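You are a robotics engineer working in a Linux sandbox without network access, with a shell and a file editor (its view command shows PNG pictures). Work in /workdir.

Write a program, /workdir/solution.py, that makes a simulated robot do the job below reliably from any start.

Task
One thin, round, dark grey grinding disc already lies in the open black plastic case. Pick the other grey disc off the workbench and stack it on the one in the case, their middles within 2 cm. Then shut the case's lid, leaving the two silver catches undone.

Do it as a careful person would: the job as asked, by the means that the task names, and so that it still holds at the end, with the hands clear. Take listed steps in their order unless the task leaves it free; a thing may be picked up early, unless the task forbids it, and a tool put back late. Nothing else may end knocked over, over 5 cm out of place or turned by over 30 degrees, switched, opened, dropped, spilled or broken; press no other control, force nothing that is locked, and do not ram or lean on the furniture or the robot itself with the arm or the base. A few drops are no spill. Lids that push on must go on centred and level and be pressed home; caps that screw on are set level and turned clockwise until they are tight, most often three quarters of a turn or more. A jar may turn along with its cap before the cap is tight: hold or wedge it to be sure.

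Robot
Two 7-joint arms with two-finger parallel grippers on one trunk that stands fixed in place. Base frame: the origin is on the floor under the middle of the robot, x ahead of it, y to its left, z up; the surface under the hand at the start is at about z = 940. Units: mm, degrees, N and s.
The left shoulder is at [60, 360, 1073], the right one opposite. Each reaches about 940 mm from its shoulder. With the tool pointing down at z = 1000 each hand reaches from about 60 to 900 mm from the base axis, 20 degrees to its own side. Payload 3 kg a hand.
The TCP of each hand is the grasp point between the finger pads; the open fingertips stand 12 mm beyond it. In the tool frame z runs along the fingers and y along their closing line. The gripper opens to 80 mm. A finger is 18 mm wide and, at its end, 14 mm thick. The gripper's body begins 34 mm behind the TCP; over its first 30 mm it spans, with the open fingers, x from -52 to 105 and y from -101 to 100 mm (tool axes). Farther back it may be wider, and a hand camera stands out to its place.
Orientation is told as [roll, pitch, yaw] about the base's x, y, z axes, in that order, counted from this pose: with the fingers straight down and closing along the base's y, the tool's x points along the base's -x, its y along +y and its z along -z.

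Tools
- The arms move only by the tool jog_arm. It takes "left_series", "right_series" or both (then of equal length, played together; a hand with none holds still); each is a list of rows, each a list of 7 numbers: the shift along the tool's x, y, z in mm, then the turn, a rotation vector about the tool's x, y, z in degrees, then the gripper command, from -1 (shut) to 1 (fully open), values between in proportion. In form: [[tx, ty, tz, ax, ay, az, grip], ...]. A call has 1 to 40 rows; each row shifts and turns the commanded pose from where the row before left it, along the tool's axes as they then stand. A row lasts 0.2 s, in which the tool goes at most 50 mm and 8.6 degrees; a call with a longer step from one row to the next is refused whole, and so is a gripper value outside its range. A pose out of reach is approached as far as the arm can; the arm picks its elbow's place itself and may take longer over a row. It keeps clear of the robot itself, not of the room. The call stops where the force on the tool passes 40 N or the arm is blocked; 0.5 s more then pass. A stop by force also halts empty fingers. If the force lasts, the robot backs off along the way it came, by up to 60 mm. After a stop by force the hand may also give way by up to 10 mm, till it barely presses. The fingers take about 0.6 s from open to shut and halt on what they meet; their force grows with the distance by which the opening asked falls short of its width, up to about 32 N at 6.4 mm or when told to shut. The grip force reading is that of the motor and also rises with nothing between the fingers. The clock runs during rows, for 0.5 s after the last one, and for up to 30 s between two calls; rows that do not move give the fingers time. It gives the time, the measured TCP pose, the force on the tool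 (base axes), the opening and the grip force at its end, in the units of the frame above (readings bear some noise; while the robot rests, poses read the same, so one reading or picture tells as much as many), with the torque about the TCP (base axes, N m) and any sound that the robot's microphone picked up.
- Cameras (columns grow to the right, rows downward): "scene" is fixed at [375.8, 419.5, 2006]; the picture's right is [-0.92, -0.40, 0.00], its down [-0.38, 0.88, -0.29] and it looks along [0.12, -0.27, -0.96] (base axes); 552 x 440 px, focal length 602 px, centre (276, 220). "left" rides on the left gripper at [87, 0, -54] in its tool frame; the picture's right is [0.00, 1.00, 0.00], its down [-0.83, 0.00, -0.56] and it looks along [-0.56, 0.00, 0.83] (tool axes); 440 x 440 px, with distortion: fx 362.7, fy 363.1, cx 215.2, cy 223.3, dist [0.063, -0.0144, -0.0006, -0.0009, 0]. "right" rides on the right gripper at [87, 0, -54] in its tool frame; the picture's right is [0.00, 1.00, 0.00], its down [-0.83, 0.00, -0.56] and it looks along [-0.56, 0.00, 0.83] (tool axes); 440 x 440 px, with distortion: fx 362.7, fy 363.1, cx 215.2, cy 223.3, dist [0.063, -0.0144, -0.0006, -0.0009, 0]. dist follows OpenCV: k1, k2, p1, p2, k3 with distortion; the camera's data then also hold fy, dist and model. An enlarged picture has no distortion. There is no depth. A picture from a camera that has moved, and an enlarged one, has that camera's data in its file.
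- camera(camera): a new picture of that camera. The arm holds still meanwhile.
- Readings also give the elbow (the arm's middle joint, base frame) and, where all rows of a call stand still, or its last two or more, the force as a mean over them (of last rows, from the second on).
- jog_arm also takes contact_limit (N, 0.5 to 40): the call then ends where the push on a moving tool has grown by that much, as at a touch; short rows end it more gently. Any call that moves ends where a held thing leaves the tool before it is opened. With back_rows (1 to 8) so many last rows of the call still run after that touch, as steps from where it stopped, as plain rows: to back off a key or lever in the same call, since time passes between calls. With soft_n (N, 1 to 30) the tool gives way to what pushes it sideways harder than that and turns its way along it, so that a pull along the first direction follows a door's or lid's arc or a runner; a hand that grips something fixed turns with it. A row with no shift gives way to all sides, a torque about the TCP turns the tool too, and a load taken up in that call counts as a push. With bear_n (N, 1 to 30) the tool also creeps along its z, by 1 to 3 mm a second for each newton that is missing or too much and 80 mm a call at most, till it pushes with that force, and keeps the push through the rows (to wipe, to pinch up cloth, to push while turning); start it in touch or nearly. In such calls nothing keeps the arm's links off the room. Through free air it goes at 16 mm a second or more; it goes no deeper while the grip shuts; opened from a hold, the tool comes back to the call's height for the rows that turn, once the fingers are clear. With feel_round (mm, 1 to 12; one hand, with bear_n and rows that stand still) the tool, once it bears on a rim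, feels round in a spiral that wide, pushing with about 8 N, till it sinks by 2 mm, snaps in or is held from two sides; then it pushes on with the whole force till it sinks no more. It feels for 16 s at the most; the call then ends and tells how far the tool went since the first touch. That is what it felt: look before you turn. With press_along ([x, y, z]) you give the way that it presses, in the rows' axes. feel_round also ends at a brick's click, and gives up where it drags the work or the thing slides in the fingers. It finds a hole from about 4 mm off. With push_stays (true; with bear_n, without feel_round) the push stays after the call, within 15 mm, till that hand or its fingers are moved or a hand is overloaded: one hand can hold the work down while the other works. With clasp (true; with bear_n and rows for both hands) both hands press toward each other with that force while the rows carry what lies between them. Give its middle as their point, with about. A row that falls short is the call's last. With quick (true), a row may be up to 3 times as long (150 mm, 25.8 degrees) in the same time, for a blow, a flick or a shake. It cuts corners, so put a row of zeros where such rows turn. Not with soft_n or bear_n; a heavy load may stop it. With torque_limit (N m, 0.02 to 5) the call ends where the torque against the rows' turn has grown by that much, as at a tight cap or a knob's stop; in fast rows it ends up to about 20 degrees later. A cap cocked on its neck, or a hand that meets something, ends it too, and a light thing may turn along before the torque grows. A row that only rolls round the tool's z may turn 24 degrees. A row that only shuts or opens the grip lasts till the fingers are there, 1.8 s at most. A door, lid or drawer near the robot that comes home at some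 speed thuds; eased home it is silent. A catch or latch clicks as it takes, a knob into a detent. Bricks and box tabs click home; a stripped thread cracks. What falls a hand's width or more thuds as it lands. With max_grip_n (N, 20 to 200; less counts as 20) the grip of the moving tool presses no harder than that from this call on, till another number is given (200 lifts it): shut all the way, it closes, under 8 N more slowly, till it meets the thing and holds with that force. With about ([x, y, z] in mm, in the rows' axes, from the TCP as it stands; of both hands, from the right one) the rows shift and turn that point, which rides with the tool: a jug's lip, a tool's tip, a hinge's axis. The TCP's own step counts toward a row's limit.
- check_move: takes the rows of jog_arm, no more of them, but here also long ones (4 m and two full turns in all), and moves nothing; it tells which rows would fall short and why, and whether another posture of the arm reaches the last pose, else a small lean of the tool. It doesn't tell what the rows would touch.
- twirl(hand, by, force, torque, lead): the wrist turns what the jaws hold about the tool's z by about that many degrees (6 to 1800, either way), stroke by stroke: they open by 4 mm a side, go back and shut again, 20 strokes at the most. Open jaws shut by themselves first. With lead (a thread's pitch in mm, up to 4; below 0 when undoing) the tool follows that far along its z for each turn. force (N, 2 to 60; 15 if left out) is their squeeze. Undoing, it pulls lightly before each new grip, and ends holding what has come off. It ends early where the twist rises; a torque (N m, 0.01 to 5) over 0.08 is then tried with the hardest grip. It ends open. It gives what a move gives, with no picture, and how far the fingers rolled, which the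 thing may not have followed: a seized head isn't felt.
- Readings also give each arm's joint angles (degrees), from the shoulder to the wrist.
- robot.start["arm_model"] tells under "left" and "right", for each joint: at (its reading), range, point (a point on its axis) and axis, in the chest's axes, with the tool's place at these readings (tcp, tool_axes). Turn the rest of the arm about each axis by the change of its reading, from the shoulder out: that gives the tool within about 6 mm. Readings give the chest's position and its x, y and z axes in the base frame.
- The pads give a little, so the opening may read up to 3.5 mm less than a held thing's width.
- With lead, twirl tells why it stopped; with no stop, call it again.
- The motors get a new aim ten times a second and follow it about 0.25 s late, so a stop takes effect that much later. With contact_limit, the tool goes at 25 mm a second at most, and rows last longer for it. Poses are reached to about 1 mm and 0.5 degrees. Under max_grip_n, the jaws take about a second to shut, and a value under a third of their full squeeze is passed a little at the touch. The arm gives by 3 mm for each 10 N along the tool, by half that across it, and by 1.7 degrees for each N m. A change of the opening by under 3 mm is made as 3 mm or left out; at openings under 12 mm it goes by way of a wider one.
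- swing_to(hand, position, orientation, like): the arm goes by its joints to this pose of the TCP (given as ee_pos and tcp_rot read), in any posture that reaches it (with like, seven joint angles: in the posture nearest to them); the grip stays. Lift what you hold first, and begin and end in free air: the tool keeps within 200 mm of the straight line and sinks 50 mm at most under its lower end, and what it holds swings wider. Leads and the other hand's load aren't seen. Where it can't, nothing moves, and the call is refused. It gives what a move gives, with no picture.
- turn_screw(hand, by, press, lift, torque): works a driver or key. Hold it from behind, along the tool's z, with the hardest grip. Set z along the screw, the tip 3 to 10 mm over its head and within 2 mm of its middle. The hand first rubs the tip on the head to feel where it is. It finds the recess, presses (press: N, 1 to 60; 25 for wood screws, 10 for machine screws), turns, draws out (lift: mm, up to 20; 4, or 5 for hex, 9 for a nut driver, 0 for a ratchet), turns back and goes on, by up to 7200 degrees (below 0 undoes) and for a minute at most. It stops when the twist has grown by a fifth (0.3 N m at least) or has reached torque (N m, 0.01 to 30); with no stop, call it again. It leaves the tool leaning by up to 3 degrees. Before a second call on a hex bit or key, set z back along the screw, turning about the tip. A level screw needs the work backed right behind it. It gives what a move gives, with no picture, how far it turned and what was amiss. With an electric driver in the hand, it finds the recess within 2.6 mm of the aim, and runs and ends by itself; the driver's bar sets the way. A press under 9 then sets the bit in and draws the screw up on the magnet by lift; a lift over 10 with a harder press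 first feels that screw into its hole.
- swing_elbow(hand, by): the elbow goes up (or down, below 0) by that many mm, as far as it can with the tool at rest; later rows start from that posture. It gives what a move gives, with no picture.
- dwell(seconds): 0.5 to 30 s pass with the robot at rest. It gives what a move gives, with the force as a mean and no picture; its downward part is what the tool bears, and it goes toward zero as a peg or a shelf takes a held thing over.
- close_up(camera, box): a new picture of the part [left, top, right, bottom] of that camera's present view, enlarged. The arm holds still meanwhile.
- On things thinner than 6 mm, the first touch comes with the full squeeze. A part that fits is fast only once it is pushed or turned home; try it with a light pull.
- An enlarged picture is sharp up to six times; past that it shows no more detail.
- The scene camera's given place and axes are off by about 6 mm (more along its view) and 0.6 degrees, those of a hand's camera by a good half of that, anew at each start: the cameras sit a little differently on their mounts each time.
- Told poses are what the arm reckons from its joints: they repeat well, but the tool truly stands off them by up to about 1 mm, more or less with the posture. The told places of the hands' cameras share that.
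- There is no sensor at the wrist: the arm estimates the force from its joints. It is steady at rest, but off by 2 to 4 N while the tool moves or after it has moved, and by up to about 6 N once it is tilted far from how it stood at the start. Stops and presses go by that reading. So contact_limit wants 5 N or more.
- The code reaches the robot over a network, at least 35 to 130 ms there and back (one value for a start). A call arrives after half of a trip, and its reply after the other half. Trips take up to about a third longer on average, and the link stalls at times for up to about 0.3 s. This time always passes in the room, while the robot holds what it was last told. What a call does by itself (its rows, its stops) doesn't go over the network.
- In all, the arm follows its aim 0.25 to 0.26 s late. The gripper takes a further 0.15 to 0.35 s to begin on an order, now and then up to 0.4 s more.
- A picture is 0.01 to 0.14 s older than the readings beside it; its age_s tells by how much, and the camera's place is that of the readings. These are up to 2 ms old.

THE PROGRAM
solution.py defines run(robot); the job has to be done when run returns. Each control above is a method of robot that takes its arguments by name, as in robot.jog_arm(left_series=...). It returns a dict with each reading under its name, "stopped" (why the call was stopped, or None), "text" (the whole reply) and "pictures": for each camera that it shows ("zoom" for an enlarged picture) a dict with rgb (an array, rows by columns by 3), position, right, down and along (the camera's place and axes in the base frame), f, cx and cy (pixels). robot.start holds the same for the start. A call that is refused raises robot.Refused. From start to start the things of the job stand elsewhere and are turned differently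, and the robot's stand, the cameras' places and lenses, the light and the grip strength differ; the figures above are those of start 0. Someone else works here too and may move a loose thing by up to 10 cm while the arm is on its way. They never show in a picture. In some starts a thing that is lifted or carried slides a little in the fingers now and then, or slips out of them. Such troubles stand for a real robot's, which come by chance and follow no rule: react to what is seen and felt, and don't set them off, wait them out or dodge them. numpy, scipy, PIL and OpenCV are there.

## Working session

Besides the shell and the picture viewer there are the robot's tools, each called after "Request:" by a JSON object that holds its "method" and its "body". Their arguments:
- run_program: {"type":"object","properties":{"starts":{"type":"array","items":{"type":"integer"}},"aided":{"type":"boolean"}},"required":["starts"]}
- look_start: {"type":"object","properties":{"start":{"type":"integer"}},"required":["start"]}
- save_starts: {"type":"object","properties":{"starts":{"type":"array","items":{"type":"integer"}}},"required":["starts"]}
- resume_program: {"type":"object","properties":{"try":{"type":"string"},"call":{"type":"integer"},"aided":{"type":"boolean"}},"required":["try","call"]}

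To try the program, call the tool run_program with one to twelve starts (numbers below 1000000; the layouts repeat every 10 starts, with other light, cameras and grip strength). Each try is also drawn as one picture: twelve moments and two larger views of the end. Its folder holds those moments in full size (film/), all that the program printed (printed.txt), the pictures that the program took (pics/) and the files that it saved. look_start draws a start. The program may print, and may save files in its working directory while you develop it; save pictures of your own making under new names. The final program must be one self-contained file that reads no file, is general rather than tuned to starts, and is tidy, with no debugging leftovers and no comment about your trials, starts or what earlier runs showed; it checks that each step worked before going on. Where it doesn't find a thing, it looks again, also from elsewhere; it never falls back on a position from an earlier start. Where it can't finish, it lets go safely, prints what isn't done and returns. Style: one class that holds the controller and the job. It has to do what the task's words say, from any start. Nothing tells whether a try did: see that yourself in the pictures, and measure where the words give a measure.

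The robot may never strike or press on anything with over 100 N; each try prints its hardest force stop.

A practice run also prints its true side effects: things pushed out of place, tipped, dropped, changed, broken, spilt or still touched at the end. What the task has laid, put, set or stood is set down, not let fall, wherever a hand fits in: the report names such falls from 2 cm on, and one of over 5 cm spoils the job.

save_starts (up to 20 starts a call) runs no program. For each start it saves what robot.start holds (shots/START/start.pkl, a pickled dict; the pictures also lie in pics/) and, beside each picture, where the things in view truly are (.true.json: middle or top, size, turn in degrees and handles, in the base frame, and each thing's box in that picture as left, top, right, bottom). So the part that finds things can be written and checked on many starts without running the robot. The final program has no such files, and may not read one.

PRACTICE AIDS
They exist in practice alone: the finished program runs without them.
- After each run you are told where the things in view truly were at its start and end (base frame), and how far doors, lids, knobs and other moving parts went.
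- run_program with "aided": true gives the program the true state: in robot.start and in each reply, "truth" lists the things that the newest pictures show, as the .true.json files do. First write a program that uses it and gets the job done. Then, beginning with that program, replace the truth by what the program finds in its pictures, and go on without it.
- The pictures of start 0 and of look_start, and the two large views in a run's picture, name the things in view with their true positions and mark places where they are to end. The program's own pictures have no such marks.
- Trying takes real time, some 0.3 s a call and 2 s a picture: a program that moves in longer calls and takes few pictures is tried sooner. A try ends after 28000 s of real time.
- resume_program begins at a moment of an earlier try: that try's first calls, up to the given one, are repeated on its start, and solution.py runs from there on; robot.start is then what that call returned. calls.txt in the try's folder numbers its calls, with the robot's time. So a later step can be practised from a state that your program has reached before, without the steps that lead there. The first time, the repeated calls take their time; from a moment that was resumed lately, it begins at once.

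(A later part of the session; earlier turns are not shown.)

Request:
{"method": "run_program", "body": {"starts": [100,101,102,103,104,105,106,107,108,110], "aided": true}}

```text
start 100: the program ran to its end; ended at 106 s after 103 calls; force stops 0; side effects: blue canvas was pushed out of place; picture: runs/012_start100/film.png
truly, at the start (base frame, mm): grinding disc middle [660.0, 464.0, 942.0], turned 163.0 degrees; grinding disc middle [495.0, 95.0, 946.0], turned 180.0 degrees; bit case lid middle [599.0, 117.0, 1054.0], turned to 110.0 degrees (shut 0.0, open 110.0); right catch of the bit case middle [408.0, 48.0, 970.0], turned to 70.0 degrees (shut 0.0, open 70.0); left catch of the bit case middle [444.0, 248.0, 970.0], turned to 70.0 degrees (shut 0.0, open 70.0); brown paper middle [412.0, -80.0, 941.0], its own corners [[446.0, 23.0, 940.0], [361.0, 16.0, 940.0], [378.0, -183.0, 940.0], [463.0, -176.0, 940.0]], 100% lying open; bit case middle [500.0, 135.0, 967.0], turned -100.0 degrees; grinding point middle [509.0, 194.0, 951.0], turned -10.0 degrees; grinding point middle [504.0, 165.0, 951.0], turned -10.0 degrees
truly, at the end (base frame, mm): grinding disc middle [660.0, 464.0, 942.0], turned 163.0 degrees; bit case lid middle [499.0, 135.0, 1009.0], turned to -0.0 degrees (shut 0.0, open 110.0); bit case middle [500.0, 135.0, 967.0], turned -100.0 degrees; right catch of the bit case middle [408.0, 48.0, 970.0], turned to 70.0 degrees (shut 0.0, open 70.0); left catch of the bit case middle [444.0, 248.0, 970.0], turned to 70.0 degrees (shut 0.0, open 70.0); brown paper middle [412.0, -80.0, 941.0], its own corners [[446.0, 23.0, 940.0], [361.0, 16.0, 940.0], [378.0, -183.0, 940.0], [463.0, -176.0, 940.0]], 100%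 lying open; rag middle [571.0, -297.0, 954.0], its own corners [[580.0, -276.0, 941.0], [488.0, -247.0, 941.0], [577.0, -405.0, 941.0], [700.0, -310.0, 941.0]], 27% lying open
truly, parts that move: bit case lid turns from 0 (shut) to 110 (open) degrees: 110 at the start, -0 to 110 on the way, -0 at the end; right catch of the bit case turns from 0 (shut) to 70 (open) degrees: 70 at the start, 70 to 70 on the way, 70 at the end; left catch of the bit case turns from 0 (shut) to 70 (open) degrees: 70 at the start, 70 to 70 on the way, 70 at the end; radio volume knob turns from 0 (shut) to 270 (open) degrees: 0 at the start, 0 to 0 on the way, 0 at the end; radio tuning knob turns from 0 (shut) to 270 (open) degrees: 0 at the start, 0 to 0 on the way, 0 at the end
omm []
  t 22.6 at [ 98. 342.] 82.0 w 80.0  the arm was blocked (forearm  []
  t 24.4 at [ 98. 341.] 77.8 w 80.0  the arm was blocked (forearm  []
grip False yaw -10.0 w 80.0 h 113.6 el [186.1, 466.0, 1355.2]
  t 27.4 at [101. 349.] 86.6 w 80.0  the arm was blocked; the comm []
  t 28.3 at [102. 348.] 85.6 w 80.0  the arm was blocked; the comm []
  t 30.4 at [103. 349.] 81.1 w 80.0  the arm was blocked (forearm  []
grip False yaw -10.4 w 80.0 h 115.3 el [192.1, 467.9, 1352.0]
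  t 33.6 at [101. 350.] 77.2 w 80.0  the arm was blocked; the comm []
  t 34.7 at [102. 350.] 74.6 w 80.0  the arm was blocked; the comm []
  t 36.0 at [102. 350.] 73.0 w 80.0  the arm was blocked (forearm  []
grip False yaw -10.0 w 80.0 h 114.4 el [191.1, 464.1, 1352.9]
  t 39.5 at [101. 350.] 67.9 w 80.0  the arm was blocked (forearm  []
  t 40.4 at [101. 350.] 67.6 w 80.0  the arm was blocked; the comm []
  t 41.1 at [102. 349.] 67.6 w 80.0  the arm was blocked; the comm []
grip False yaw -10.2 w 80.0 h 115.3 el [191.0, 461.1, 1355.2]
  t 45.4 at [ 95. 340.] 66.8 w 80.0  the arm was blocked; the comm []
  t 46.9 at [ 97. 344.] 49.6 w 80.0  the arm was blocked; the comm []
  t 48.8 at [ 98. 344.] 45.9 w 80.0  the arm was blocked; the comm []
grip False yaw -10.4 w 80.0 h 115.0 el [187.9, 454.1, 1358.9]
  t 52.4 at [101. 351.] 58.7 w 80.0  the arm was blocked; the comm []
  t 53.3 at [102. 351.] 58.2 w 80.0  the arm was blocked; the comm []
  t 54.8 at [102. 351.] 56.7 w 80.0  the arm was blocked (forearm  []
grip False yaw -10.0 w 80.0 h 115.2 el [192.0, 458.0, 1355.1]
  t 58.6 at [101. 350.] 47.5 w 80.0  the arm was blocked (forearm  []
  t 59.6 at [101. 350.] 45.2 w 80.0  the arm was blocked; the comm []
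  t 62.4 at [ 96. 342.] 44.8 w 80.0  the arm was blocked; the comm []
grip False yaw -10.3 w 80.0 h 114.5 el [185.9, 449.1, 1361.0]
  t 67.0 at [102. 352.] 36.9 w 80.0  the arm was blocked (forearm  []
  t 68.3 at [101. 351.] 34.8 w 80.0  the arm was blocked (forearm  []
grip False yaw -10.0 w 80.0 h 115.2 el [192.0, 455.1, 1356.2]
  t 73.0 at [102. 351.] 32.8 w 80.0  the arm was blocked (forearm  []
  t 74.5 at [101. 350.] 29.5 w 80.0  the arm was blocked; the comm []
grip False yaw -10.1 w 80.0 h 114.8 el [192.2, 452.1, 1357.1]
stacked [(' disc', [100.0, 352.0], 2.0, 0), (' disc', [2.0, -40.0], 6.0, 0), ('point', [-1.0, 30.0], 11.0, 0, -10.0), ('point', [-1.0, 60.0], 11.0, 0, -10.0)]
  t 101.4 at [-39.  -0.] 94.2 w 0.0  the force on the tool changed []
pressed 94.20000000000005

start 101: the program ran to its end; ended at 31 s after 27 calls; force stops 0; side effects: none; picture: runs/012_start101/film.png
truly, at the start (base frame, mm): grinding disc middle [598.0, 312.0, 942.0], turned 115.0 degrees; grinding disc middle [445.0, 95.0, 946.0], turned 180.0 degrees; bit case lid middle [549.0, 117.0, 1054.0], turned to 110.0 degrees (shut 0.0, open 110.0); right catch of the bit case middle [358.0, 48.0, 970.0], turned to 70.0 degrees (shut 0.0, open 70.0); bit case middle [450.0, 135.0, 967.0], turned -100.0 degrees; brown paper middle [362.0, -80.0, 941.0], its own corners [[396.0, 23.0, 940.0], [311.0, 16.0, 940.0], [328.0, -183.0, 940.0], [413.0, -176.0, 940.0]], 100% lying open; grinding point middle [454.0, 165.0, 951.0], turned -10.0 degrees; left catch of the bit case middle [394.0, 248.0, 970.0], turned to 70.0 degrees (shut 0.0, open 70.0); grinding point middle [459.0, 194.0, 951.0], turned -10.0 degrees; rag middle [521.0, -297.0, 954.0], its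 own corners [[530.0, -276.0, 941.0], [439.0, -247.0, 941.0], [527.0, -404.0, 941.0], [650.0, -310.0, 941.0]], 27% lying open
truly, at the end (base frame, mm): grinding disc middle [461.0, 151.0, 955.0], turned 175.0 degrees; grinding disc middle [445.0, 94.0, 946.0], turned 180.0 degrees; bit case lid middle [549.0, 117.0, 1054.0], turned to 110.0 degrees (shut 0.0, open 110.0); grinding point middle [459.0, 194.0, 951.0], turned -10.0 degrees; left catch of the bit case middle [394.0, 248.0, 970.0], turned to 70.0 degrees (shut 0.0, open 70.0); grinding point middle [458.0, 164.0, 951.0], turned -10.0 degrees; bit case middle [450.0, 135.0, 967.0], turned -100.0 degrees; right catch of the bit case middle [358.0, 48.0, 970.0], turned to 70.0 degrees (shut 0.0, open 70.0); brown paper middle [362.0, -80.0, 941.0], its own corners [[396.0, 23.0, 940.0], [311.0, 16.0, 940.0], [328.0, -183.0, 940.0], [413.0, -176.0, 940.0]], 100% lying open; rag middle [521.0, -297.0, 954.0], its own corners [[530.0, -276.0, 941.0], [439.0, -247.0, 941.0], [527.0, -404.0, 941.0], [650.0, -310.0, 941.0]], 27% lying open; squeeze bottle middle [625.0, -570.0, 1060.0], turned -180.0 degrees
truly, parts that move: bit case lid turns from 0 (shut) to 110 (open) degrees: 110 at the start, 110 to 110 on the way, 110 at the end; right catch of the bit case turns from 0 (shut) to 70 (open) degrees: 70 at the start, 70 to 70 on the way, 70 at the end; left catch of the bit case turns from 0 (shut) to 70 (open) degrees: 70 at the start, 70 to 70 on the way, 70 at the end; radio volume knob turns from 0 (shut) to 270 (open) degrees: 0 at the start, 0 to 0 on the way, 0 at the end; radio tuning knob turns from 0 (shut) to 270 (open) degrees: 0 at the start, 0 to 0 on the way, 0 at the end
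  t 16.6 at [115. 200.] 12.3 w 80.0  the force on the tool changed []
grip True yaw -84.8 w 58.4 h 12.3 el [183.1, 347.1, 1375.0]
dropped on purpose near 58
no grasp None
stuck [(' disc', [8.0, 18.0], 15.0, 17), (' disc', [2.0, -41.0], 6.0, 0), ('point', [3.0, 30.0], 11.0, 0, -10.0), ('point', [-1.0, 60.0], 11.0, 0, -10.0)]

start 102: the program ran to its end; ended at 35 s after 32 calls; force stops 0; side effects: grinding disc was dropped, not set down; picture: runs/012_start102/film.png
truly, at the start (base frame, mm): grinding disc middle [750.0, 594.0, 942.0], turned -104.0 degrees; grinding disc middle [545.0, 145.0, 946.0], turned 180.0 degrees; bit case lid middle [649.0, 167.0, 1054.0], turned to 110.0 degrees (shut 0.0, open 110.0); right catch of the bit case middle [458.0, 98.0, 970.0], turned to 70.0 degrees (shut 0.0, open 70.0); brown paper middle [462.0, -30.0, 941.0], its own corners [[496.0, 73.0, 940.0], [411.0, 66.0, 940.0], [428.0, -133.0, 940.0], [513.0, -126.0, 940.0]], 100% lying open; bit case middle [550.0, 185.0, 967.0], turned -100.0 degrees; left catch of the bit case middle [494.0, 298.0, 970.0], turned to 70.0 degrees (shut 0.0, open 70.0); grinding point middle [554.0, 215.0, 951.0], turned -10.0 degrees; rag middle [621.0, -247.0, 954.0], its own corners [[630.0, -226.0, 941.0], [539.0, -197.0, 941.0], [627.0, -354.0, 941.0], [750.0, -260.0, 941.0]], 27% lying open; grinding point middle [559.0, 244.0, 951.0], turned -10.0 degrees
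truly, at the end (base frame, mm): grinding disc middle [580.0, 346.0, 942.0], turned -108.0 degrees; grinding disc middle [545.0, 145.0, 946.0], turned 180.0 degrees; bit case lid middle [649.0, 167.0, 1054.0], turned to 110.0 degrees (shut 0.0, open 110.0); grinding point middle [559.0, 244.0, 951.0], turned -10.0 degrees; left catch of the bit case middle [494.0, 298.0, 970.0], turned to 70.0 degrees (shut 0.0, open 70.0); grinding point middle [554.0, 215.0, 951.0], turned -10.0 degrees; bit case middle [550.0, 185.0, 967.0], turned -100.0 degrees; right catch of the bit case middle [458.0, 98.0, 970.0], turned to 70.0 degrees (shut 0.0, open 70.0); brown paper middle [462.0, -30.0, 941.0], its own corners [[496.0, 73.0, 940.0], [411.0, 66.0, 940.0], [428.0, -133.0, 940.0], [513.0, -126.0, 940.0]], 100% lying open; rag middle [621.0, -247.0, 954.0], its own corners [[630.0, -226.0, 941.0], [539.0, -197.0, 941.0], [627.0, -354.0, 941.0], [750.0, -260.0, 941.0]], 27% lying open; squeeze bottle middle [725.0, -520.0, 1060.0], turned -180.0 degrees
truly, parts that move: bit case lid turns from 0 (shut) to 110 (open) degrees: 110 at the start, 110 to 110 on the way, 110 at the end; right catch of the bit case turns from 0 (shut) to 70 (open) degrees: 70 at the start, 70 to 70 on the way, 70 at the end; left catch of the bit case turns from 0 (shut) to 70 (open) degrees: 70 at the start, 70 to 70 on the way, 70 at the end
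grip False yaw -10.0 w 80.0 h 115.2 el [296.9, 435.1, 1285.1]
  t 22.9 at [ 70. 465.] 12.5 w 80.0  the force on the tool changed []
grip True yaw -10.0 w 58.2 h 12.5 el [283.0, 444.9, 1296.0]
dropped on purpose near 109
no grasp [580. 346.]
stuck [(' disc', [2.0, 164.0], 2.0, 0), (' disc', [2.0, -40.0], 6.0, 0), ('point', [-1.0, 30.0], 11.0, 0, -10.0), ('point', [-1.0, 60.0], 11.0, 0, -10.0)]

start 103: the program ran to its end; ended at 43 s after 39 calls; force stops 0; side effects: grinding disc tipped; picture: runs/012_start103/film.png
truly, at the start (base frame, mm): grinding disc middle [588.0, 352.0, 942.0], turned -19.0 degrees; grinding disc middle [495.0, 45.0, 946.0], turned 180.0 degrees; bit case lid middle [599.0, 67.0, 1054.0], turned to 110.0 degrees (shut 0.0, open 110.0); right catch of the bit case middle [408.0, -2.0, 970.0], turned to 70.0 degrees (shut 0.0, open 70.0); brown paper middle [412.0, -130.0, 941.0], its own corners [[446.0, -27.0, 940.0], [361.0, -34.0, 940.0], [378.0, -233.0, 940.0], [463.0, -226.0, 940.0]], 100% lying open; bit case middle [500.0, 85.0, 967.0], turned -100.0 degrees; left catch of the bit case middle [444.0, 198.0, 970.0], turned to 70.0 degrees (shut 0.0, open 70.0); grinding point middle [504.0, 115.0, 951.0], turned -10.0 degrees; grinding point middle [509.0, 144.0, 951.0], turned -10.0 degrees; rag middle [571.0, -347.0, 954.0], its own corners [[580.0, -326.0, 941.0], [488.0, -297.0, 941.0], [577.0, -455.0, 941.0], [700.0, -360.0, 941.0]], 27% lying open
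truly, at the end (base frame, mm): grinding disc middle [570.0, 192.0, 970.0], turned -10.0 degrees; grinding disc middle [495.0, 45.0, 946.0], turned 180.0 degrees; bit case lid middle [599.0, 67.0, 1054.0], turned to 110.0 degrees (shut 0.0, open 110.0); grinding point middle [509.0, 144.0, 951.0], turned -10.0 degrees; left catch of the bit case middle [444.0, 198.0, 970.0], turned to 70.0 degrees (shut 0.0, open 70.0); grinding point middle [504.0, 115.0, 951.0], turned -10.0 degrees; bit case middle [500.0, 85.0, 967.0], turned -100.0 degrees; rag middle [571.0, -347.0, 954.0], its own corners [[580.0, -326.0, 941.0], [488.0, -297.0, 941.0], [577.0, -455.0, 941.0], [700.0, -360.0, 941.0]], 27% lying open; brown paper middle [412.0, -130.0, 941.0], its own corners [[446.0, -27.0, 940.0], [361.0, -34.0, 940.0], [378.0, -233.0, 940.0], [463.0, -226.0, 940.0]], 100% lying open
truly, parts that move: bit case lid turns from 0 (shut) to 110 (open) degrees: 110 at the start, 110 to 110 on the way, 110 at the end; right catch of the bit case turns from 0 (shut) to 70 (open) degrees: 70 at the start, 70 to 70 on the way, 70 at the end; left catch of the bit case turns from 0 (shut) to 70 (open) degrees: 70 at the start, 70 to 70 on the way, 70 at the end
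  t 17.1 at [ 40. 278.] 12.8 w 80.1  the force on the tool changed []
grip True yaw -9.8 w 58.1 h 12.8 el [174.0, 361.9, 1378.8]
  t 20.5 at [ 26. 243.] 76.5 w 6.2  the held thing left the tool; []
  t 30.7 at [ 41. 277.] 12.8 w 80.1  the force on the tool changed []
grip True yaw -10.1 w 58.1 h 12.8 el [175.1, 361.0, 1379.2]
dropped on purpose near 107
no grasp None
stuck [(' disc', [50.0, 118.0], 30.0, 90), (' disc', [2.0, -40.0], 6.0, 0), ('point', [-1.0, 30.0], 11.0, 0, -10.0), ('point', [-1.0, 60.0], 11.0, 0, -10.0)]

start 104: the program ran to its end; ended at 35 s after 34 calls; force stops 0; side effects: none; picture: runs/012_start104/film.png
truly, at the start (base frame, mm): grinding disc middle [521.0, 316.0, 942.0], turned 79.0 degrees; grinding disc middle [445.0, 95.0, 946.0], turned 180.0 degrees; bit case lid middle [549.0, 117.0, 1054.0], turned to 110.0 degrees (shut 0.0, open 110.0); right catch of the bit case middle [358.0, 48.0, 970.0], turned to 70.0 degrees (shut 0.0, open 70.0); brown paper middle [362.0, -80.0, 941.0], its own corners [[396.0, 23.0, 940.0], [311.0, 16.0, 940.0], [328.0, -183.0, 940.0], [413.0, -176.0, 940.0]], 100% lying open; left catch of the bit case middle [394.0, 248.0, 970.0], turned to 70.0 degrees (shut 0.0, open 70.0); bit case middle [450.0, 135.0, 967.0], turned -100.0 degrees; rag middle [521.0, -297.0, 954.0], its own corners [[530.0, -276.0, 941.0], [439.0, -247.0, 941.0], [527.0, -404.0, 941.0], [650.0, -310.0, 941.0]], 27% lying open; grinding point middle [454.0, 165.0, 951.0], turned -10.0 degrees
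truly, at the end (base frame, mm): grinding disc middle [476.0, 271.0, 942.0], turned 80.0 degrees; grinding disc middle [445.0, 95.0, 946.0], turned 180.0 degrees; bit case lid middle [549.0, 117.0, 1054.0], turned to 110.0 degrees (shut 0.0, open 110.0); grinding point middle [459.0, 194.0, 951.0], turned -10.0 degrees; left catch of the bit case middle [394.0, 248.0, 970.0], turned to 70.0 degrees (shut 0.0, open 70.0); grinding point middle [454.0, 165.0, 951.0], turned -10.0 degrees; bit case middle [450.0, 135.0, 967.0], turned -100.0 degrees; brown paper middle [362.0, -80.0, 941.0], its own corners [[396.0, 23.0, 940.0], [311.0, 16.0, 940.0], [328.0, -183.0, 940.0], [413.0, -176.0, 940.0]], 100% lying open; rag middle [521.0, -297.0, 954.0], its own corners [[530.0, -276.0, 941.0], [439.0, -247.0, 941.0], [527.0, -404.0, 941.0], [650.0, -310.0, 941.0]], 27% lying open; squeeze bottle middle [625.0, -570.0, 1060.0], turned -180.0 degrees
truly, parts that move: bit case lid turns from 0 (shut) to 110 (open) degrees: 110 at the start, 110 to 110 on the way, 110 at the end; right catch of the bit case turns from 0 (shut) to 70 (open) degrees: 70 at the start, 70 to 70 on the way, 70 at the end; left catch of the bit case turns from 0 (shut) to 70 (open) degrees: 70 at the start, 70 to 70 on the way, 70 at the end; radio volume knob turns from 0 (shut) to 270 (open) degrees: 0 at the start, 0 to 0 on the way, 0 at the end
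grip False yaw -90.0 w 80.1 h 115.1 el [69.0, 373.2, 1398.9]
  t 23.6 at [107. 252.] 12.5 w 80.1  the force on the tool changed []
grip True yaw -10.1 w 58.5 h 12.5 el [182.9, 356.0, 1375.0]
dropped on purpose near 118
no grasp [476. 271.]
stuck [(' disc', [2.0, 138.0], 2.0, 0), (' disc', [2.0, -40.0], 6.0, 0), ('point', [-1.0, 30.0], 11.0, 0, -10.0), ('point', [-1.0, 60.0], 11.0, 0, -10.0)]

start 105: the program ran to its end; ended at 28 s after 28 calls; force stops 0; side effects: grinding disc tipped; picture: runs/012_start105/film.png
truly, at the start (base frame, mm): grinding disc middle [713.0, 404.0, 942.0], turned 140.0 degrees; grinding disc middle [445.0, 145.0, 946.0], turned 180.0 degrees; bit case lid middle [550.0, 167.0, 1054.0], turned to 110.0 degrees (shut 0.0, open 110.0); right catch of the bit case middle [358.0, 98.0, 970.0], turned to 70.0 degrees (shut 0.0, open 70.0); left catch of the bit case middle [394.0, 298.0, 970.0], turned to 70.0 degrees (shut 0.0, open 70.0); bit case middle [450.0, 185.0, 967.0], turned -100.0 degrees; brown paper middle [362.0, -30.0, 941.0], its own corners [[396.0, 73.0, 940.0], [311.0, 66.0, 940.0], [328.0, -133.0, 940.0], [413.0, -126.0, 940.0]], 100% lying open; grinding point middle [454.0, 215.0, 951.0], turned -10.0 degrees; grinding point middle [459.0, 244.0, 951.0], turned -10.0 degrees; rag middle [521.0, -247.0, 954.0], its own corners [[530.0, -226.0, 941.0], [438.0, -197.0, 941.0], [527.0, -355.0, 941.0], [650.0, -260.0, 941.0]], 27% lying open
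truly, at the end (base frame, mm): grinding disc middle [452.0, 249.0, 954.0], turned -152.0 degrees; grinding disc middle [445.0, 145.0, 946.0], turned 180.0 degrees; bit case lid middle [550.0, 167.0, 1054.0], turned to 110.0 degrees (shut 0.0, open 110.0); grinding point middle [460.0, 241.0, 951.0], turned -8.0 degrees; left catch of the bit case middle [394.0, 298.0, 970.0], turned to 70.0 degrees (shut 0.0, open 70.0); grinding point middle [454.0, 215.0, 951.0], turned -10.0 degrees; bit case middle [450.0, 185.0, 967.0], turned -100.0 degrees; right catch of the bit case middle [358.0, 98.0, 970.0], turned to 70.0 degrees (shut 0.0, open 70.0); rag middle [521.0, -247.0, 954.0], its own corners [[530.0, -226.0, 941.0], [438.0, -197.0, 941.0], [527.0, -355.0, 941.0], [650.0, -260.0, 941.0]], 27% lying open; brown paper middle [362.0, -30.0, 941.0], its own corners [[396.0, 73.0, 940.0], [311.0, 66.0, 940.0], [328.0, -133.0, 940.0], [413.0, -126.0, 940.0]], 100% lying open; squeeze bottle middle [625.0, -520.0, 1060.0], turned 180.0 degrees
truly, parts that move: bit case lid turns from 0 (shut) to 110 (open) degrees: 110 at the start, 110 to 110 on the way, 110 at the end; right catch of the bit case turns from 0 (shut) to 70 (open) degrees: 70 at the start, 70 to 70 on the way, 70 at the end; left catch of the bit case turns from 0 (shut) to 70 (open) degrees: 70 at the start, 70 to 70 on the way, 70 at the end; radio volume knob turns from 0 (shut) to 270 (open) degrees: 0 at the start, 0 to 0 on the way, 0 at the end; radio tuning knob turns from 0 (shut) to 270 (open) degrees: 0 at the start, 0 to 0 on the way, 0 at the end
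  t 16.3 at [221. 261.] 13.4 w 80.1  the force on the tool changed []
grip True yaw -10.3 w 58.3 h 13.3 el [266.1, 431.1, 1316.9]
dropped on purpose near 43
no grasp None
stuck [(' disc', [-9.0, 63.0], 14.0, 166), (' disc', [2.0, -40.0], 6.0, 0), ('point', [-1.0, 30.0], 11.0, 0, -10.0), ('point', [0.0, 57.0], 11.0, 0, -8.0)]

start 106: the program ran to its end; ended at 39 s after 35 calls; force stops 0; side effects: grinding point tipped; picture: runs/012_start106/film.png
truly, at the start (base frame, mm): grinding disc middle [528.0, 480.0, 942.0], turned -103.0 degrees; grinding disc middle [495.0, 95.0, 946.0], turned 180.0 degrees; bit case lid middle [599.0, 117.0, 1054.0], turned to 110.0 degrees (shut 0.0, open 110.0); right catch of the bit case middle [408.0, 48.0, 970.0], turned to 70.0 degrees (shut 0.0, open 70.0); brown paper middle [412.0, -80.0, 941.0], its own corners [[446.0, 23.0, 940.0], [361.0, 16.0, 940.0], [378.0, -183.0, 940.0], [463.0, -176.0, 940.0]], 100% lying open; left catch of the bit case middle [444.0, 248.0, 970.0], turned to 70.0 degrees (shut 0.0, open 70.0); bit case middle [500.0, 135.0, 967.0], turned -100.0 degrees; grinding point middle [504.0, 165.0, 951.0], turned -10.0 degrees
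truly, at the end (base frame, mm): grinding disc middle [513.0, 194.0, 952.0], turned -118.0 degrees; grinding disc middle [495.0, 95.0, 946.0], turned 180.0 degrees; bit case lid middle [599.0, 117.0, 1054.0], turned to 110.0 degrees (shut 0.0, open 110.0); left catch of the bit case middle [444.0, 248.0, 970.0], turned to 70.0 degrees (shut 0.0, open 70.0); grinding point middle [509.0, 172.0, 948.0], turned -18.0 degrees; grinding point middle [503.0, 163.0, 951.0], turned -26.0 degrees; bit case middle [500.0, 135.0, 967.0], turned -100.0 degrees; brown paper middle [412.0, -80.0, 941.0], its own corners [[446.0, 23.0, 940.0], [361.0, 16.0, 940.0], [378.0, -183.0, 940.0], [463.0, -176.0, 940.0]], 100% lying open; rag middle [571.0, -297.0, 954.0], its own corners [[580.0, -276.0, 941.0], [488.0, -247.0, 941.0], [577.0, -405.0, 941.0], [700.0, -310.0, 941.0]], 27% lying open
truly, parts that move: bit case lid turns from 0 (shut) to 110 (open) degrees: 110 at the start, 110 to 110 on the way, 110 at the end; right catch of the bit case turns from 0 (shut) to 70 (open) degrees: 70 at the start, 70 to 70 on the way, 70 at the end; left catch of the bit case turns from 0 (shut) to 70 (open) degrees: 70 at the start, 70 to 70 on the way, 70 at the end
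grip False yaw -10.0 w 79.9 h 114.7 el [174.9, 158.0, 1302.0]
  t 25.7 at [-93. 366.] 13.1 w 79.9  the force on the tool changed []
grip True yaw -10.3 w 58.3 h 13.1 el [183.0, 162.0, 1301.9]
dropped on purpose near 17
no grasp None
stuck [(' disc', [3.0, 60.0], 12.0, 11), (' disc', [2.0, -40.0], 6.0, 0), ('point', [-2.0, 28.0], 11.0, 0, -26.0), ('point', [2.0, 38.0], 8.0, 90, -18.0)]

start 107: the program ran to its end; ended at 32 s after 32 calls; force stops 0; side effects: none; picture: runs/012_start107/film.png
truly, at the start (base frame, mm): grinding disc middle [803.0, 317.0, 942.0], turned 131.0 degrees; grinding disc middle [545.0, 95.0, 946.0], turned 180.0 degrees; bit case lid middle [649.0, 117.0, 1054.0], turned to 110.0 degrees (shut 0.0, open 110.0); right catch of the bit case middle [458.0, 48.0, 970.0], turned to 70.0 degrees (shut 0.0, open 70.0); brown paper middle [462.0, -80.0, 941.0], its own corners [[496.0, 23.0, 940.0], [411.0, 16.0, 940.0], [428.0, -183.0, 940.0], [513.0, -176.0, 940.0]], 100% lying open; left catch of the bit case middle [494.0, 248.0, 970.0], turned to 70.0 degrees (shut 0.0, open 70.0); bit case middle [550.0, 135.0, 967.0], turned -100.0 degrees; grinding point middle [554.0, 165.0, 951.0], turned -10.0 degrees; grinding point middle [559.0, 194.0, 951.0], turned -10.0 degrees; rag middle [621.0, -297.0, 954.0], its own corners [[630.0, -276.0, 941.0], [539.0, -247.0, 941.0], [627.0, -404.0, 941.0], [750.0, -310.0, 941.0]], 27% lying open
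truly, at the end (base frame, mm): grinding disc middle [580.0, 293.0, 942.0], turned 130.0 degrees; grinding disc middle [545.0, 95.0, 946.0], turned 180.0 degrees; bit case lid middle [649.0, 117.0, 1054.0], turned to 110.0 degrees (shut 0.0, open 110.0); grinding point middle [559.0, 194.0, 951.0], turned -10.0 degrees; left catch of the bit case middle [494.0, 248.0, 970.0], turned to 70.0 degrees (shut 0.0, open 70.0); grinding point middle [554.0, 165.0, 951.0], turned -10.0 degrees; bit case middle [550.0, 135.0, 967.0], turned -100.0 degrees; right catch of the bit case middle [458.0, 48.0, 970.0], turned to 70.0 degrees (shut 0.0, open 70.0); brown paper middle [462.0, -80.0, 941.0], its own corners [[496.0, 23.0, 940.0], [411.0, 16.0, 940.0], [428.0, -183.0, 940.0], [513.0, -176.0, 940.0]], 100% lying open; rag middle [621.0, -297.0, 954.0], its own corners [[630.0, -276.0, 941.0], [539.0, -247.0, 941.0], [627.0, -404.0, 941.0], [750.0, -310.0, 941.0]], 27% lying open
truly, parts that move: bit case lid turns from 0 (shut) to 110 (open) degrees: 110 at the start, 110 to 110 on the way, 110 at the end; right catch of the bit case turns from 0 (shut) to 70 (open) degrees: 70 at the start, 70 to 70 on the way, 70 at the end; left catch of the bit case turns from 0 (shut) to 70 (open) degrees: 70 at the start, 70 to 70 on the way, 70 at the end; radio volume knob turns from 0 (shut) to 270 (open) degrees: 0 at the start, 0 to 0 on the way, 0 at the end; radio tuning knob turns from 0 (shut) to 270 (open) degrees: 0 at the start, 0 to 0 on the way, 0 at the end
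grip False yaw -9.6 w 79.9 h 114.8 el [322.2, 348.2, 1266.9]
  t 20.2 at [239. 272.] 12.6 w 79.9  the force on the tool changed []
grip True yaw -9.7 w 58.1 h 12.9 el [353.7, 364.1, 1214.9]
dropped on purpose near 146
no grasp [580. 293.]
stuck [(' disc', [2.0, 161.0], 2.0, 0), (' disc', [2.0, -40.0], 6.0, 0), ('point', [-1.0, 30.0], 11.0, 0, -10.0), ('point', [-1.0, 60.0], 11.0, 0, -10.0)]

start 108: the program ran to its end; ended at 30 s after 27 calls; force stops 0; side effects: grinding disc was dropped, not set down; picture: runs/012_start108/film.png
truly, at the start (base frame, mm): grinding disc middle [705.0, 423.0, 942.0], turned -5.0 degrees; grinding disc middle [445.0, 95.0, 946.0], turned 180.0 degrees; bit case lid middle [549.0, 117.0, 1054.0], turned to 110.0 degrees (shut 0.0, open 110.0); right catch of the bit case middle [358.0, 48.0, 970.0], turned to 70.0 degrees (shut 0.0, open 70.0); brown paper middle [362.0, -80.0, 941.0], its own corners [[396.0, 23.0, 940.0], [311.0, 16.0, 940.0], [328.0, -183.0, 940.0], [413.0, -176.0, 940.0]], 100% lying open; bit case middle [450.0, 135.0, 967.0], turned -100.0 degrees; left catch of the bit case middle [394.0, 248.0, 970.0], turned to 70.0 degrees (shut 0.0, open 70.0); grinding point middle [454.0, 165.0, 951.0], turned -10.0 degrees; grinding point middle [459.0, 194.0, 951.0], turned -10.0 degrees
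truly, at the end (base frame, mm): grinding disc middle [479.0, 295.0, 942.0], turned 0.0 degrees; grinding disc middle [445.0, 95.0, 946.0], turned 180.0 degrees; bit case lid middle [549.0, 117.0, 1054.0], turned to 110.0 degrees (shut 0.0, open 110.0); grinding point middle [459.0, 194.0, 951.0], turned -10.0 degrees; left catch of the bit case middle [394.0, 248.0, 970.0], turned to 70.0 degrees (shut 0.0, open 70.0); grinding point middle [454.0, 165.0, 951.0], turned -10.0 degrees; bit case middle [450.0, 135.0, 967.0], turned -100.0 degrees; right catch of the bit case middle [358.0, 48.0, 970.0], turned to 70.0 degrees (shut 0.0, open 70.0); brown paper middle [362.0, -80.0, 941.0], its own corners [[396.0, 23.0, 940.0], [311.0, 16.0, 940.0], [328.0, -183.0, 940.0], [413.0, -176.0, 940.0]], 100% lying open; rag middle [521.0, -297.0, 954.0], its own corners [[530.0, -276.0, 941.0], [438.0, -247.0, 941.0], [527.0, -405.0, 941.0], [650.0, -310.0, 941.0]], 27% lying open
truly, parts that move: bit case lid turns from 0 (shut) to 110 (open) degrees: 110 at the start, 110 to 110 on the way, 110 at the end; right catch of the bit case turns from 0 (shut) to 70 (open) degrees: 70 at the start, 70 to 70 on the way, 70 at the end; left catch of the bit case turns from 0 (shut) to 70 (open) degrees: 70 at the start, 70 to 70 on the way, 70 at the end; radio volume knob turns from 0 (shut) to 270 (open) degrees: 0 at the start, 0 to 0 on the way, 0 at the end; radio tuning knob turns from 0 (shut) to 270 (open) degrees: 0 at the start, 0 to 0 on the way, 0 at the end
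  t 17.4 at [201. 328.] 12.5 w 80.0  the force on the tool changed []
grip True yaw -9.9 w 58.4 h 12.5 el [258.0, 451.9, 1316.0]
  t 21.9 at [  3. 163.] 76.2 w 48.4  the held thing left the tool; []
no grasp [479. 295.]
stuck [(' disc', [1.0, 163.0], 2.0, 0), (' disc', [2.0, -40.0], 6.0, 0), ('point', [-1.0, 30.0], 11.0, 0, -10.0), ('point', [-1.0, 60.0], 11.0, 0, -10.0)]

start 110: the program ran to its end; ended at 120 s after 105 calls; force stops 0; side effects: blue canvas was pushed out of place; picture: runs/012_start110/film.png
truly, at the start (base frame, mm): grinding disc middle [660.0, 464.0, 942.0], turned 163.0 degrees; grinding disc middle [495.0, 95.0, 946.0], turned 180.0 degrees; bit case lid middle [599.0, 117.0, 1054.0], turned to 110.0 degrees (shut 0.0, open 110.0); right catch of the bit case middle [408.0, 48.0, 970.0], turned to 70.0 degrees (shut 0.0, open 70.0); left catch of the bit case middle [444.0, 248.0, 970.0], turned to 70.0 degrees (shut 0.0, open 70.0); bit case middle [500.0, 135.0, 967.0], turned -100.0 degrees; brown paper middle [412.0, -80.0, 941.0], its own corners [[446.0, 23.0, 940.0], [361.0, 16.0, 940.0], [378.0, -183.0, 940.0], [463.0, -176.0, 940.0]], 100% lying open; grinding point middle [504.0, 165.0, 951.0], turned -10.0 degrees; grinding point middle [509.0, 194.0, 951.0], turned -10.0 degrees; rag middle [571.0, -297.0, 954.0], its own corners [[580.0, -276.0, 941.0], [489.0, -247.0, 941.0], [577.0, -404.0, 941.0], [700.0, -310.0, 941.0]], 27% lying open
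truly, at the end (base frame, mm): grinding disc middle [527.0, 276.0, 942.0], turned 153.0 degrees; bit case lid middle [499.0, 135.0, 1009.0], turned to -0.0 degrees (shut 0.0, open 110.0); bit case middle [500.0, 135.0, 967.0], turned -100.0 degrees; left catch of the bit case middle [444.0, 248.0, 970.0], turned to 70.0 degrees (shut 0.0, open 70.0); right catch of the bit case middle [408.0, 48.0, 970.0], turned to 70.0 degrees (shut 0.0, open 70.0); rag middle [571.0, -297.0, 954.0], its own corners [[580.0, -276.0, 941.0], [489.0, -247.0, 941.0], [577.0, -404.0, 941.0], [700.0, -310.0, 941.0]], 27% lying open; brown paper middle [412.0, -80.0, 941.0], its own corners [[446.0, 23.0, 940.0], [361.0, 16.0, 940.0], [378.0, -183.0, 940.0], [463.0, -176.0, 940.0]], 100% lying open; squeeze bottle middle [675.0, -570.0, 1060.0], turned -180.0 degrees
truly, parts that move: bit case lid turns from 0 (shut) to 110 (open) degrees: 110 at the start, -0 to 110 on the way, -0 at the end; right catch of the bit case turns from 0 (shut) to 70 (open) degrees: 70 at the start, 70 to 70 on the way, 70 at the end; left catch of the bit case turns from 0 (shut) to 70 (open) degrees: 70 at the start, 70 to 70 on the way, 70 at the end; radio volume knob turns from 0 (shut) to 270 (open) degrees: 0 at the start, 0 to 0 on the way, 0 at the end; radio tuning knob turns from 0 (shut) to 270 (open) degrees: 0 at the start, 0 to 0 on the way, 0 at the end
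e yaw -10.2 w 80.0 h 114.8 el [183.9, 464.0, 1356.0]
  t 21.5 at [102. 348.] 82.6 w 80.0  the arm was blocked; the comm []
  t 22.6 at [103. 348.] 80.3 w 80.0  the arm was blocked (forearm  []
  t 24.7 at [102. 348.] 74.3 w 80.0  the arm was blocked (forearm  []
grip False yaw -10.6 w 80.0 h 115.6 el [190.9, 468.2, 1352.0]
  t 28.2 at [101. 351.] 72.6 w 80.0  the arm was blocked; the comm []
  t 29.2 at [101. 351.] 72.5 w 80.0  the arm was blocked; the comm []
  t 30.6 at [102. 351.] 70.4 w 80.0  the arm was blocked (forearm  []
grip False yaw -10.1 w 80.0 h 114.8 el [191.0, 464.9, 1353.1]
  t 34.2 at [101. 352.] 64.9 w 80.0  the arm was blocked; the comm []
  t 35.2 at [100. 351.] 63.9 w 80.0  the arm was blocked (forearm  []
  t 36.4 at [101. 351.] 64.2 w 80.0  the arm was blocked; the comm []
grip False yaw -10.1 w 80.0 h 114.1 el [191.2, 461.2, 1355.1]
  t 40.9 at [ 96. 340.] 59.1 w 80.0  the arm was blocked; the comm []
  t 42.5 at [ 99. 344.] 42.5 w 80.0  the arm was blocked; the comm []
  t 45.0 at [ 94. 335.] 42.3 w 80.0  the arm was blocked (forearm  []
grip False yaw -10.5 w 80.0 h 114.9 el [183.0, 447.1, 1362.9]
  t 49.7 at [ 97. 341.] 50.2 w 80.0  the arm was blocked (forearm  []
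  t 51.2 at [ 98. 345.] 35.8 w 80.0  the arm was blocked; the comm []
  t 52.5 at [ 98. 345.] 35.0 w 80.0  the arm was blocked; the comm []
grip False yaw -10.1 w 80.0 h 115.0 el [189.0, 452.0, 1359.1]
  t 56.6 at [101. 351.] 39.6 w 80.0  the arm was blocked; the comm []
  t 57.7 at [102. 351.] 38.2 w 80.0  the arm was blocked; the comm []
  t 59.1 at [101. 351.] 35.8 w 80.0  the arm was blocked; the comm []
grip False yaw -10.3 w 80.0 h 114.5 el [192.0, 453.9, 1357.1]
  t 64.9 at [ 95. 342.] 35.5 w 80.0  the arm was blocked; the comm []
  t 69.7 at [ 99. 346.] 19.2 w 80.0  the arm was blocked (forearm  []
grip False yaw -10.2 w 80.0 h 115.6 el [188.8, 449.0, 1358.9]
  t 74.8 at [100. 352.] 25.5 w 80.0  the arm was blocked; the comm []
  t 76.7 at [101. 351.] 22.1 w 80.0  the arm was blocked; the comm []
grip False yaw -10.2 w 80.0 h 114.4 el [192.2, 450.0, 1357.8]
  t 84.6 at [101. 352.] 13.4 w 80.0  the arm was blocked; the comm []
grip True yaw -10.0 w 58.2 h 13.3 el [220.1, 479.3, 1332.1]
dropped on purpose near 125
stacked [(' disc', [2.0, 144.0], 2.0, 0), (' disc', [2.0, -40.0], 6.0, 0), ('point', [-1.0, 30.0], 11.0, 0, -10.0), ('point', [-1.0, 60.0], 11.0, 0, -10.0)]
  t 115.8 at [-38.   0.] 94.0 w 0.0  the force on the tool changed ['heard: thud']
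pressed 94.0
```

```bash
cd /workdir; python - <<'E'
import pickle,glob,numpy as np
from PIL import Image
for i in range(0,20,3):
    s=pickle.load(open(f'shots/{i}/start.pkl','rb'))
    print({k:(p.get('model'),round(p['f']),np.round(p.get('dist',[0]),4).tolist(),p['rgb'].shape[:2]) for k,p in s['pictures'].items() if k!='right'})
ims=[]
for r in (101,103,105,106,104,108):
    sh=pickle.load(open(f'runs/012_start{r}/shots.pkl','rb'))
    ims+= [x['pic']['rgb'] for x in sh[-4:-1:2]]
M=np.vstack([np.hstack(ims[k:k+4]) for k in range(0,12,4)]); Image.fromarray(M).save('v.png')
E
pip list 2>/dev/null | head -30
```

```text
{'scene': (None, 602, [0], (440, 552)), 'left': ('radial', 363, [0.063, -0.0144, -0.0006, -0.0009, 0.0], (440, 440))}
{'scene': (None, 604, [0], (440, 552)), 'left': ('radial', 363, [0.063, -0.0144, -0.0006, -0.0009, 0.0], (440, 440))}
{'scene': (None, 542, [0], (440, 552)), 'left': ('radial', 363, [0.063, -0.0144, -0.0006, -0.0009, 0.0], (440, 440))}
{'scene': (None, 404, [0], (440, 552)), 'left': ('radial', 363, [0.063, -0.0144, -0.0006, -0.0009, 0.0], (440, 440))}
{'scene': (None, 526, [0], (440, 552)), 'left': ('radial', 363, [0.063, -0.0144, -0.0006, -0.0009, 0.0], (440, 440))}
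{'scene': (None, 604, [0], (440, 552)), 'left': ('radial', 363, [0.063, -0.0144, -0.0006, -0.0009, 0.0], (440, 440))}
{'scene': (None, 466, [0], (440, 552)), 'left': ('radial', 363, [0.063, -0.0144, -0.0006, -0.0009, 0.0], (440, 440))}
```

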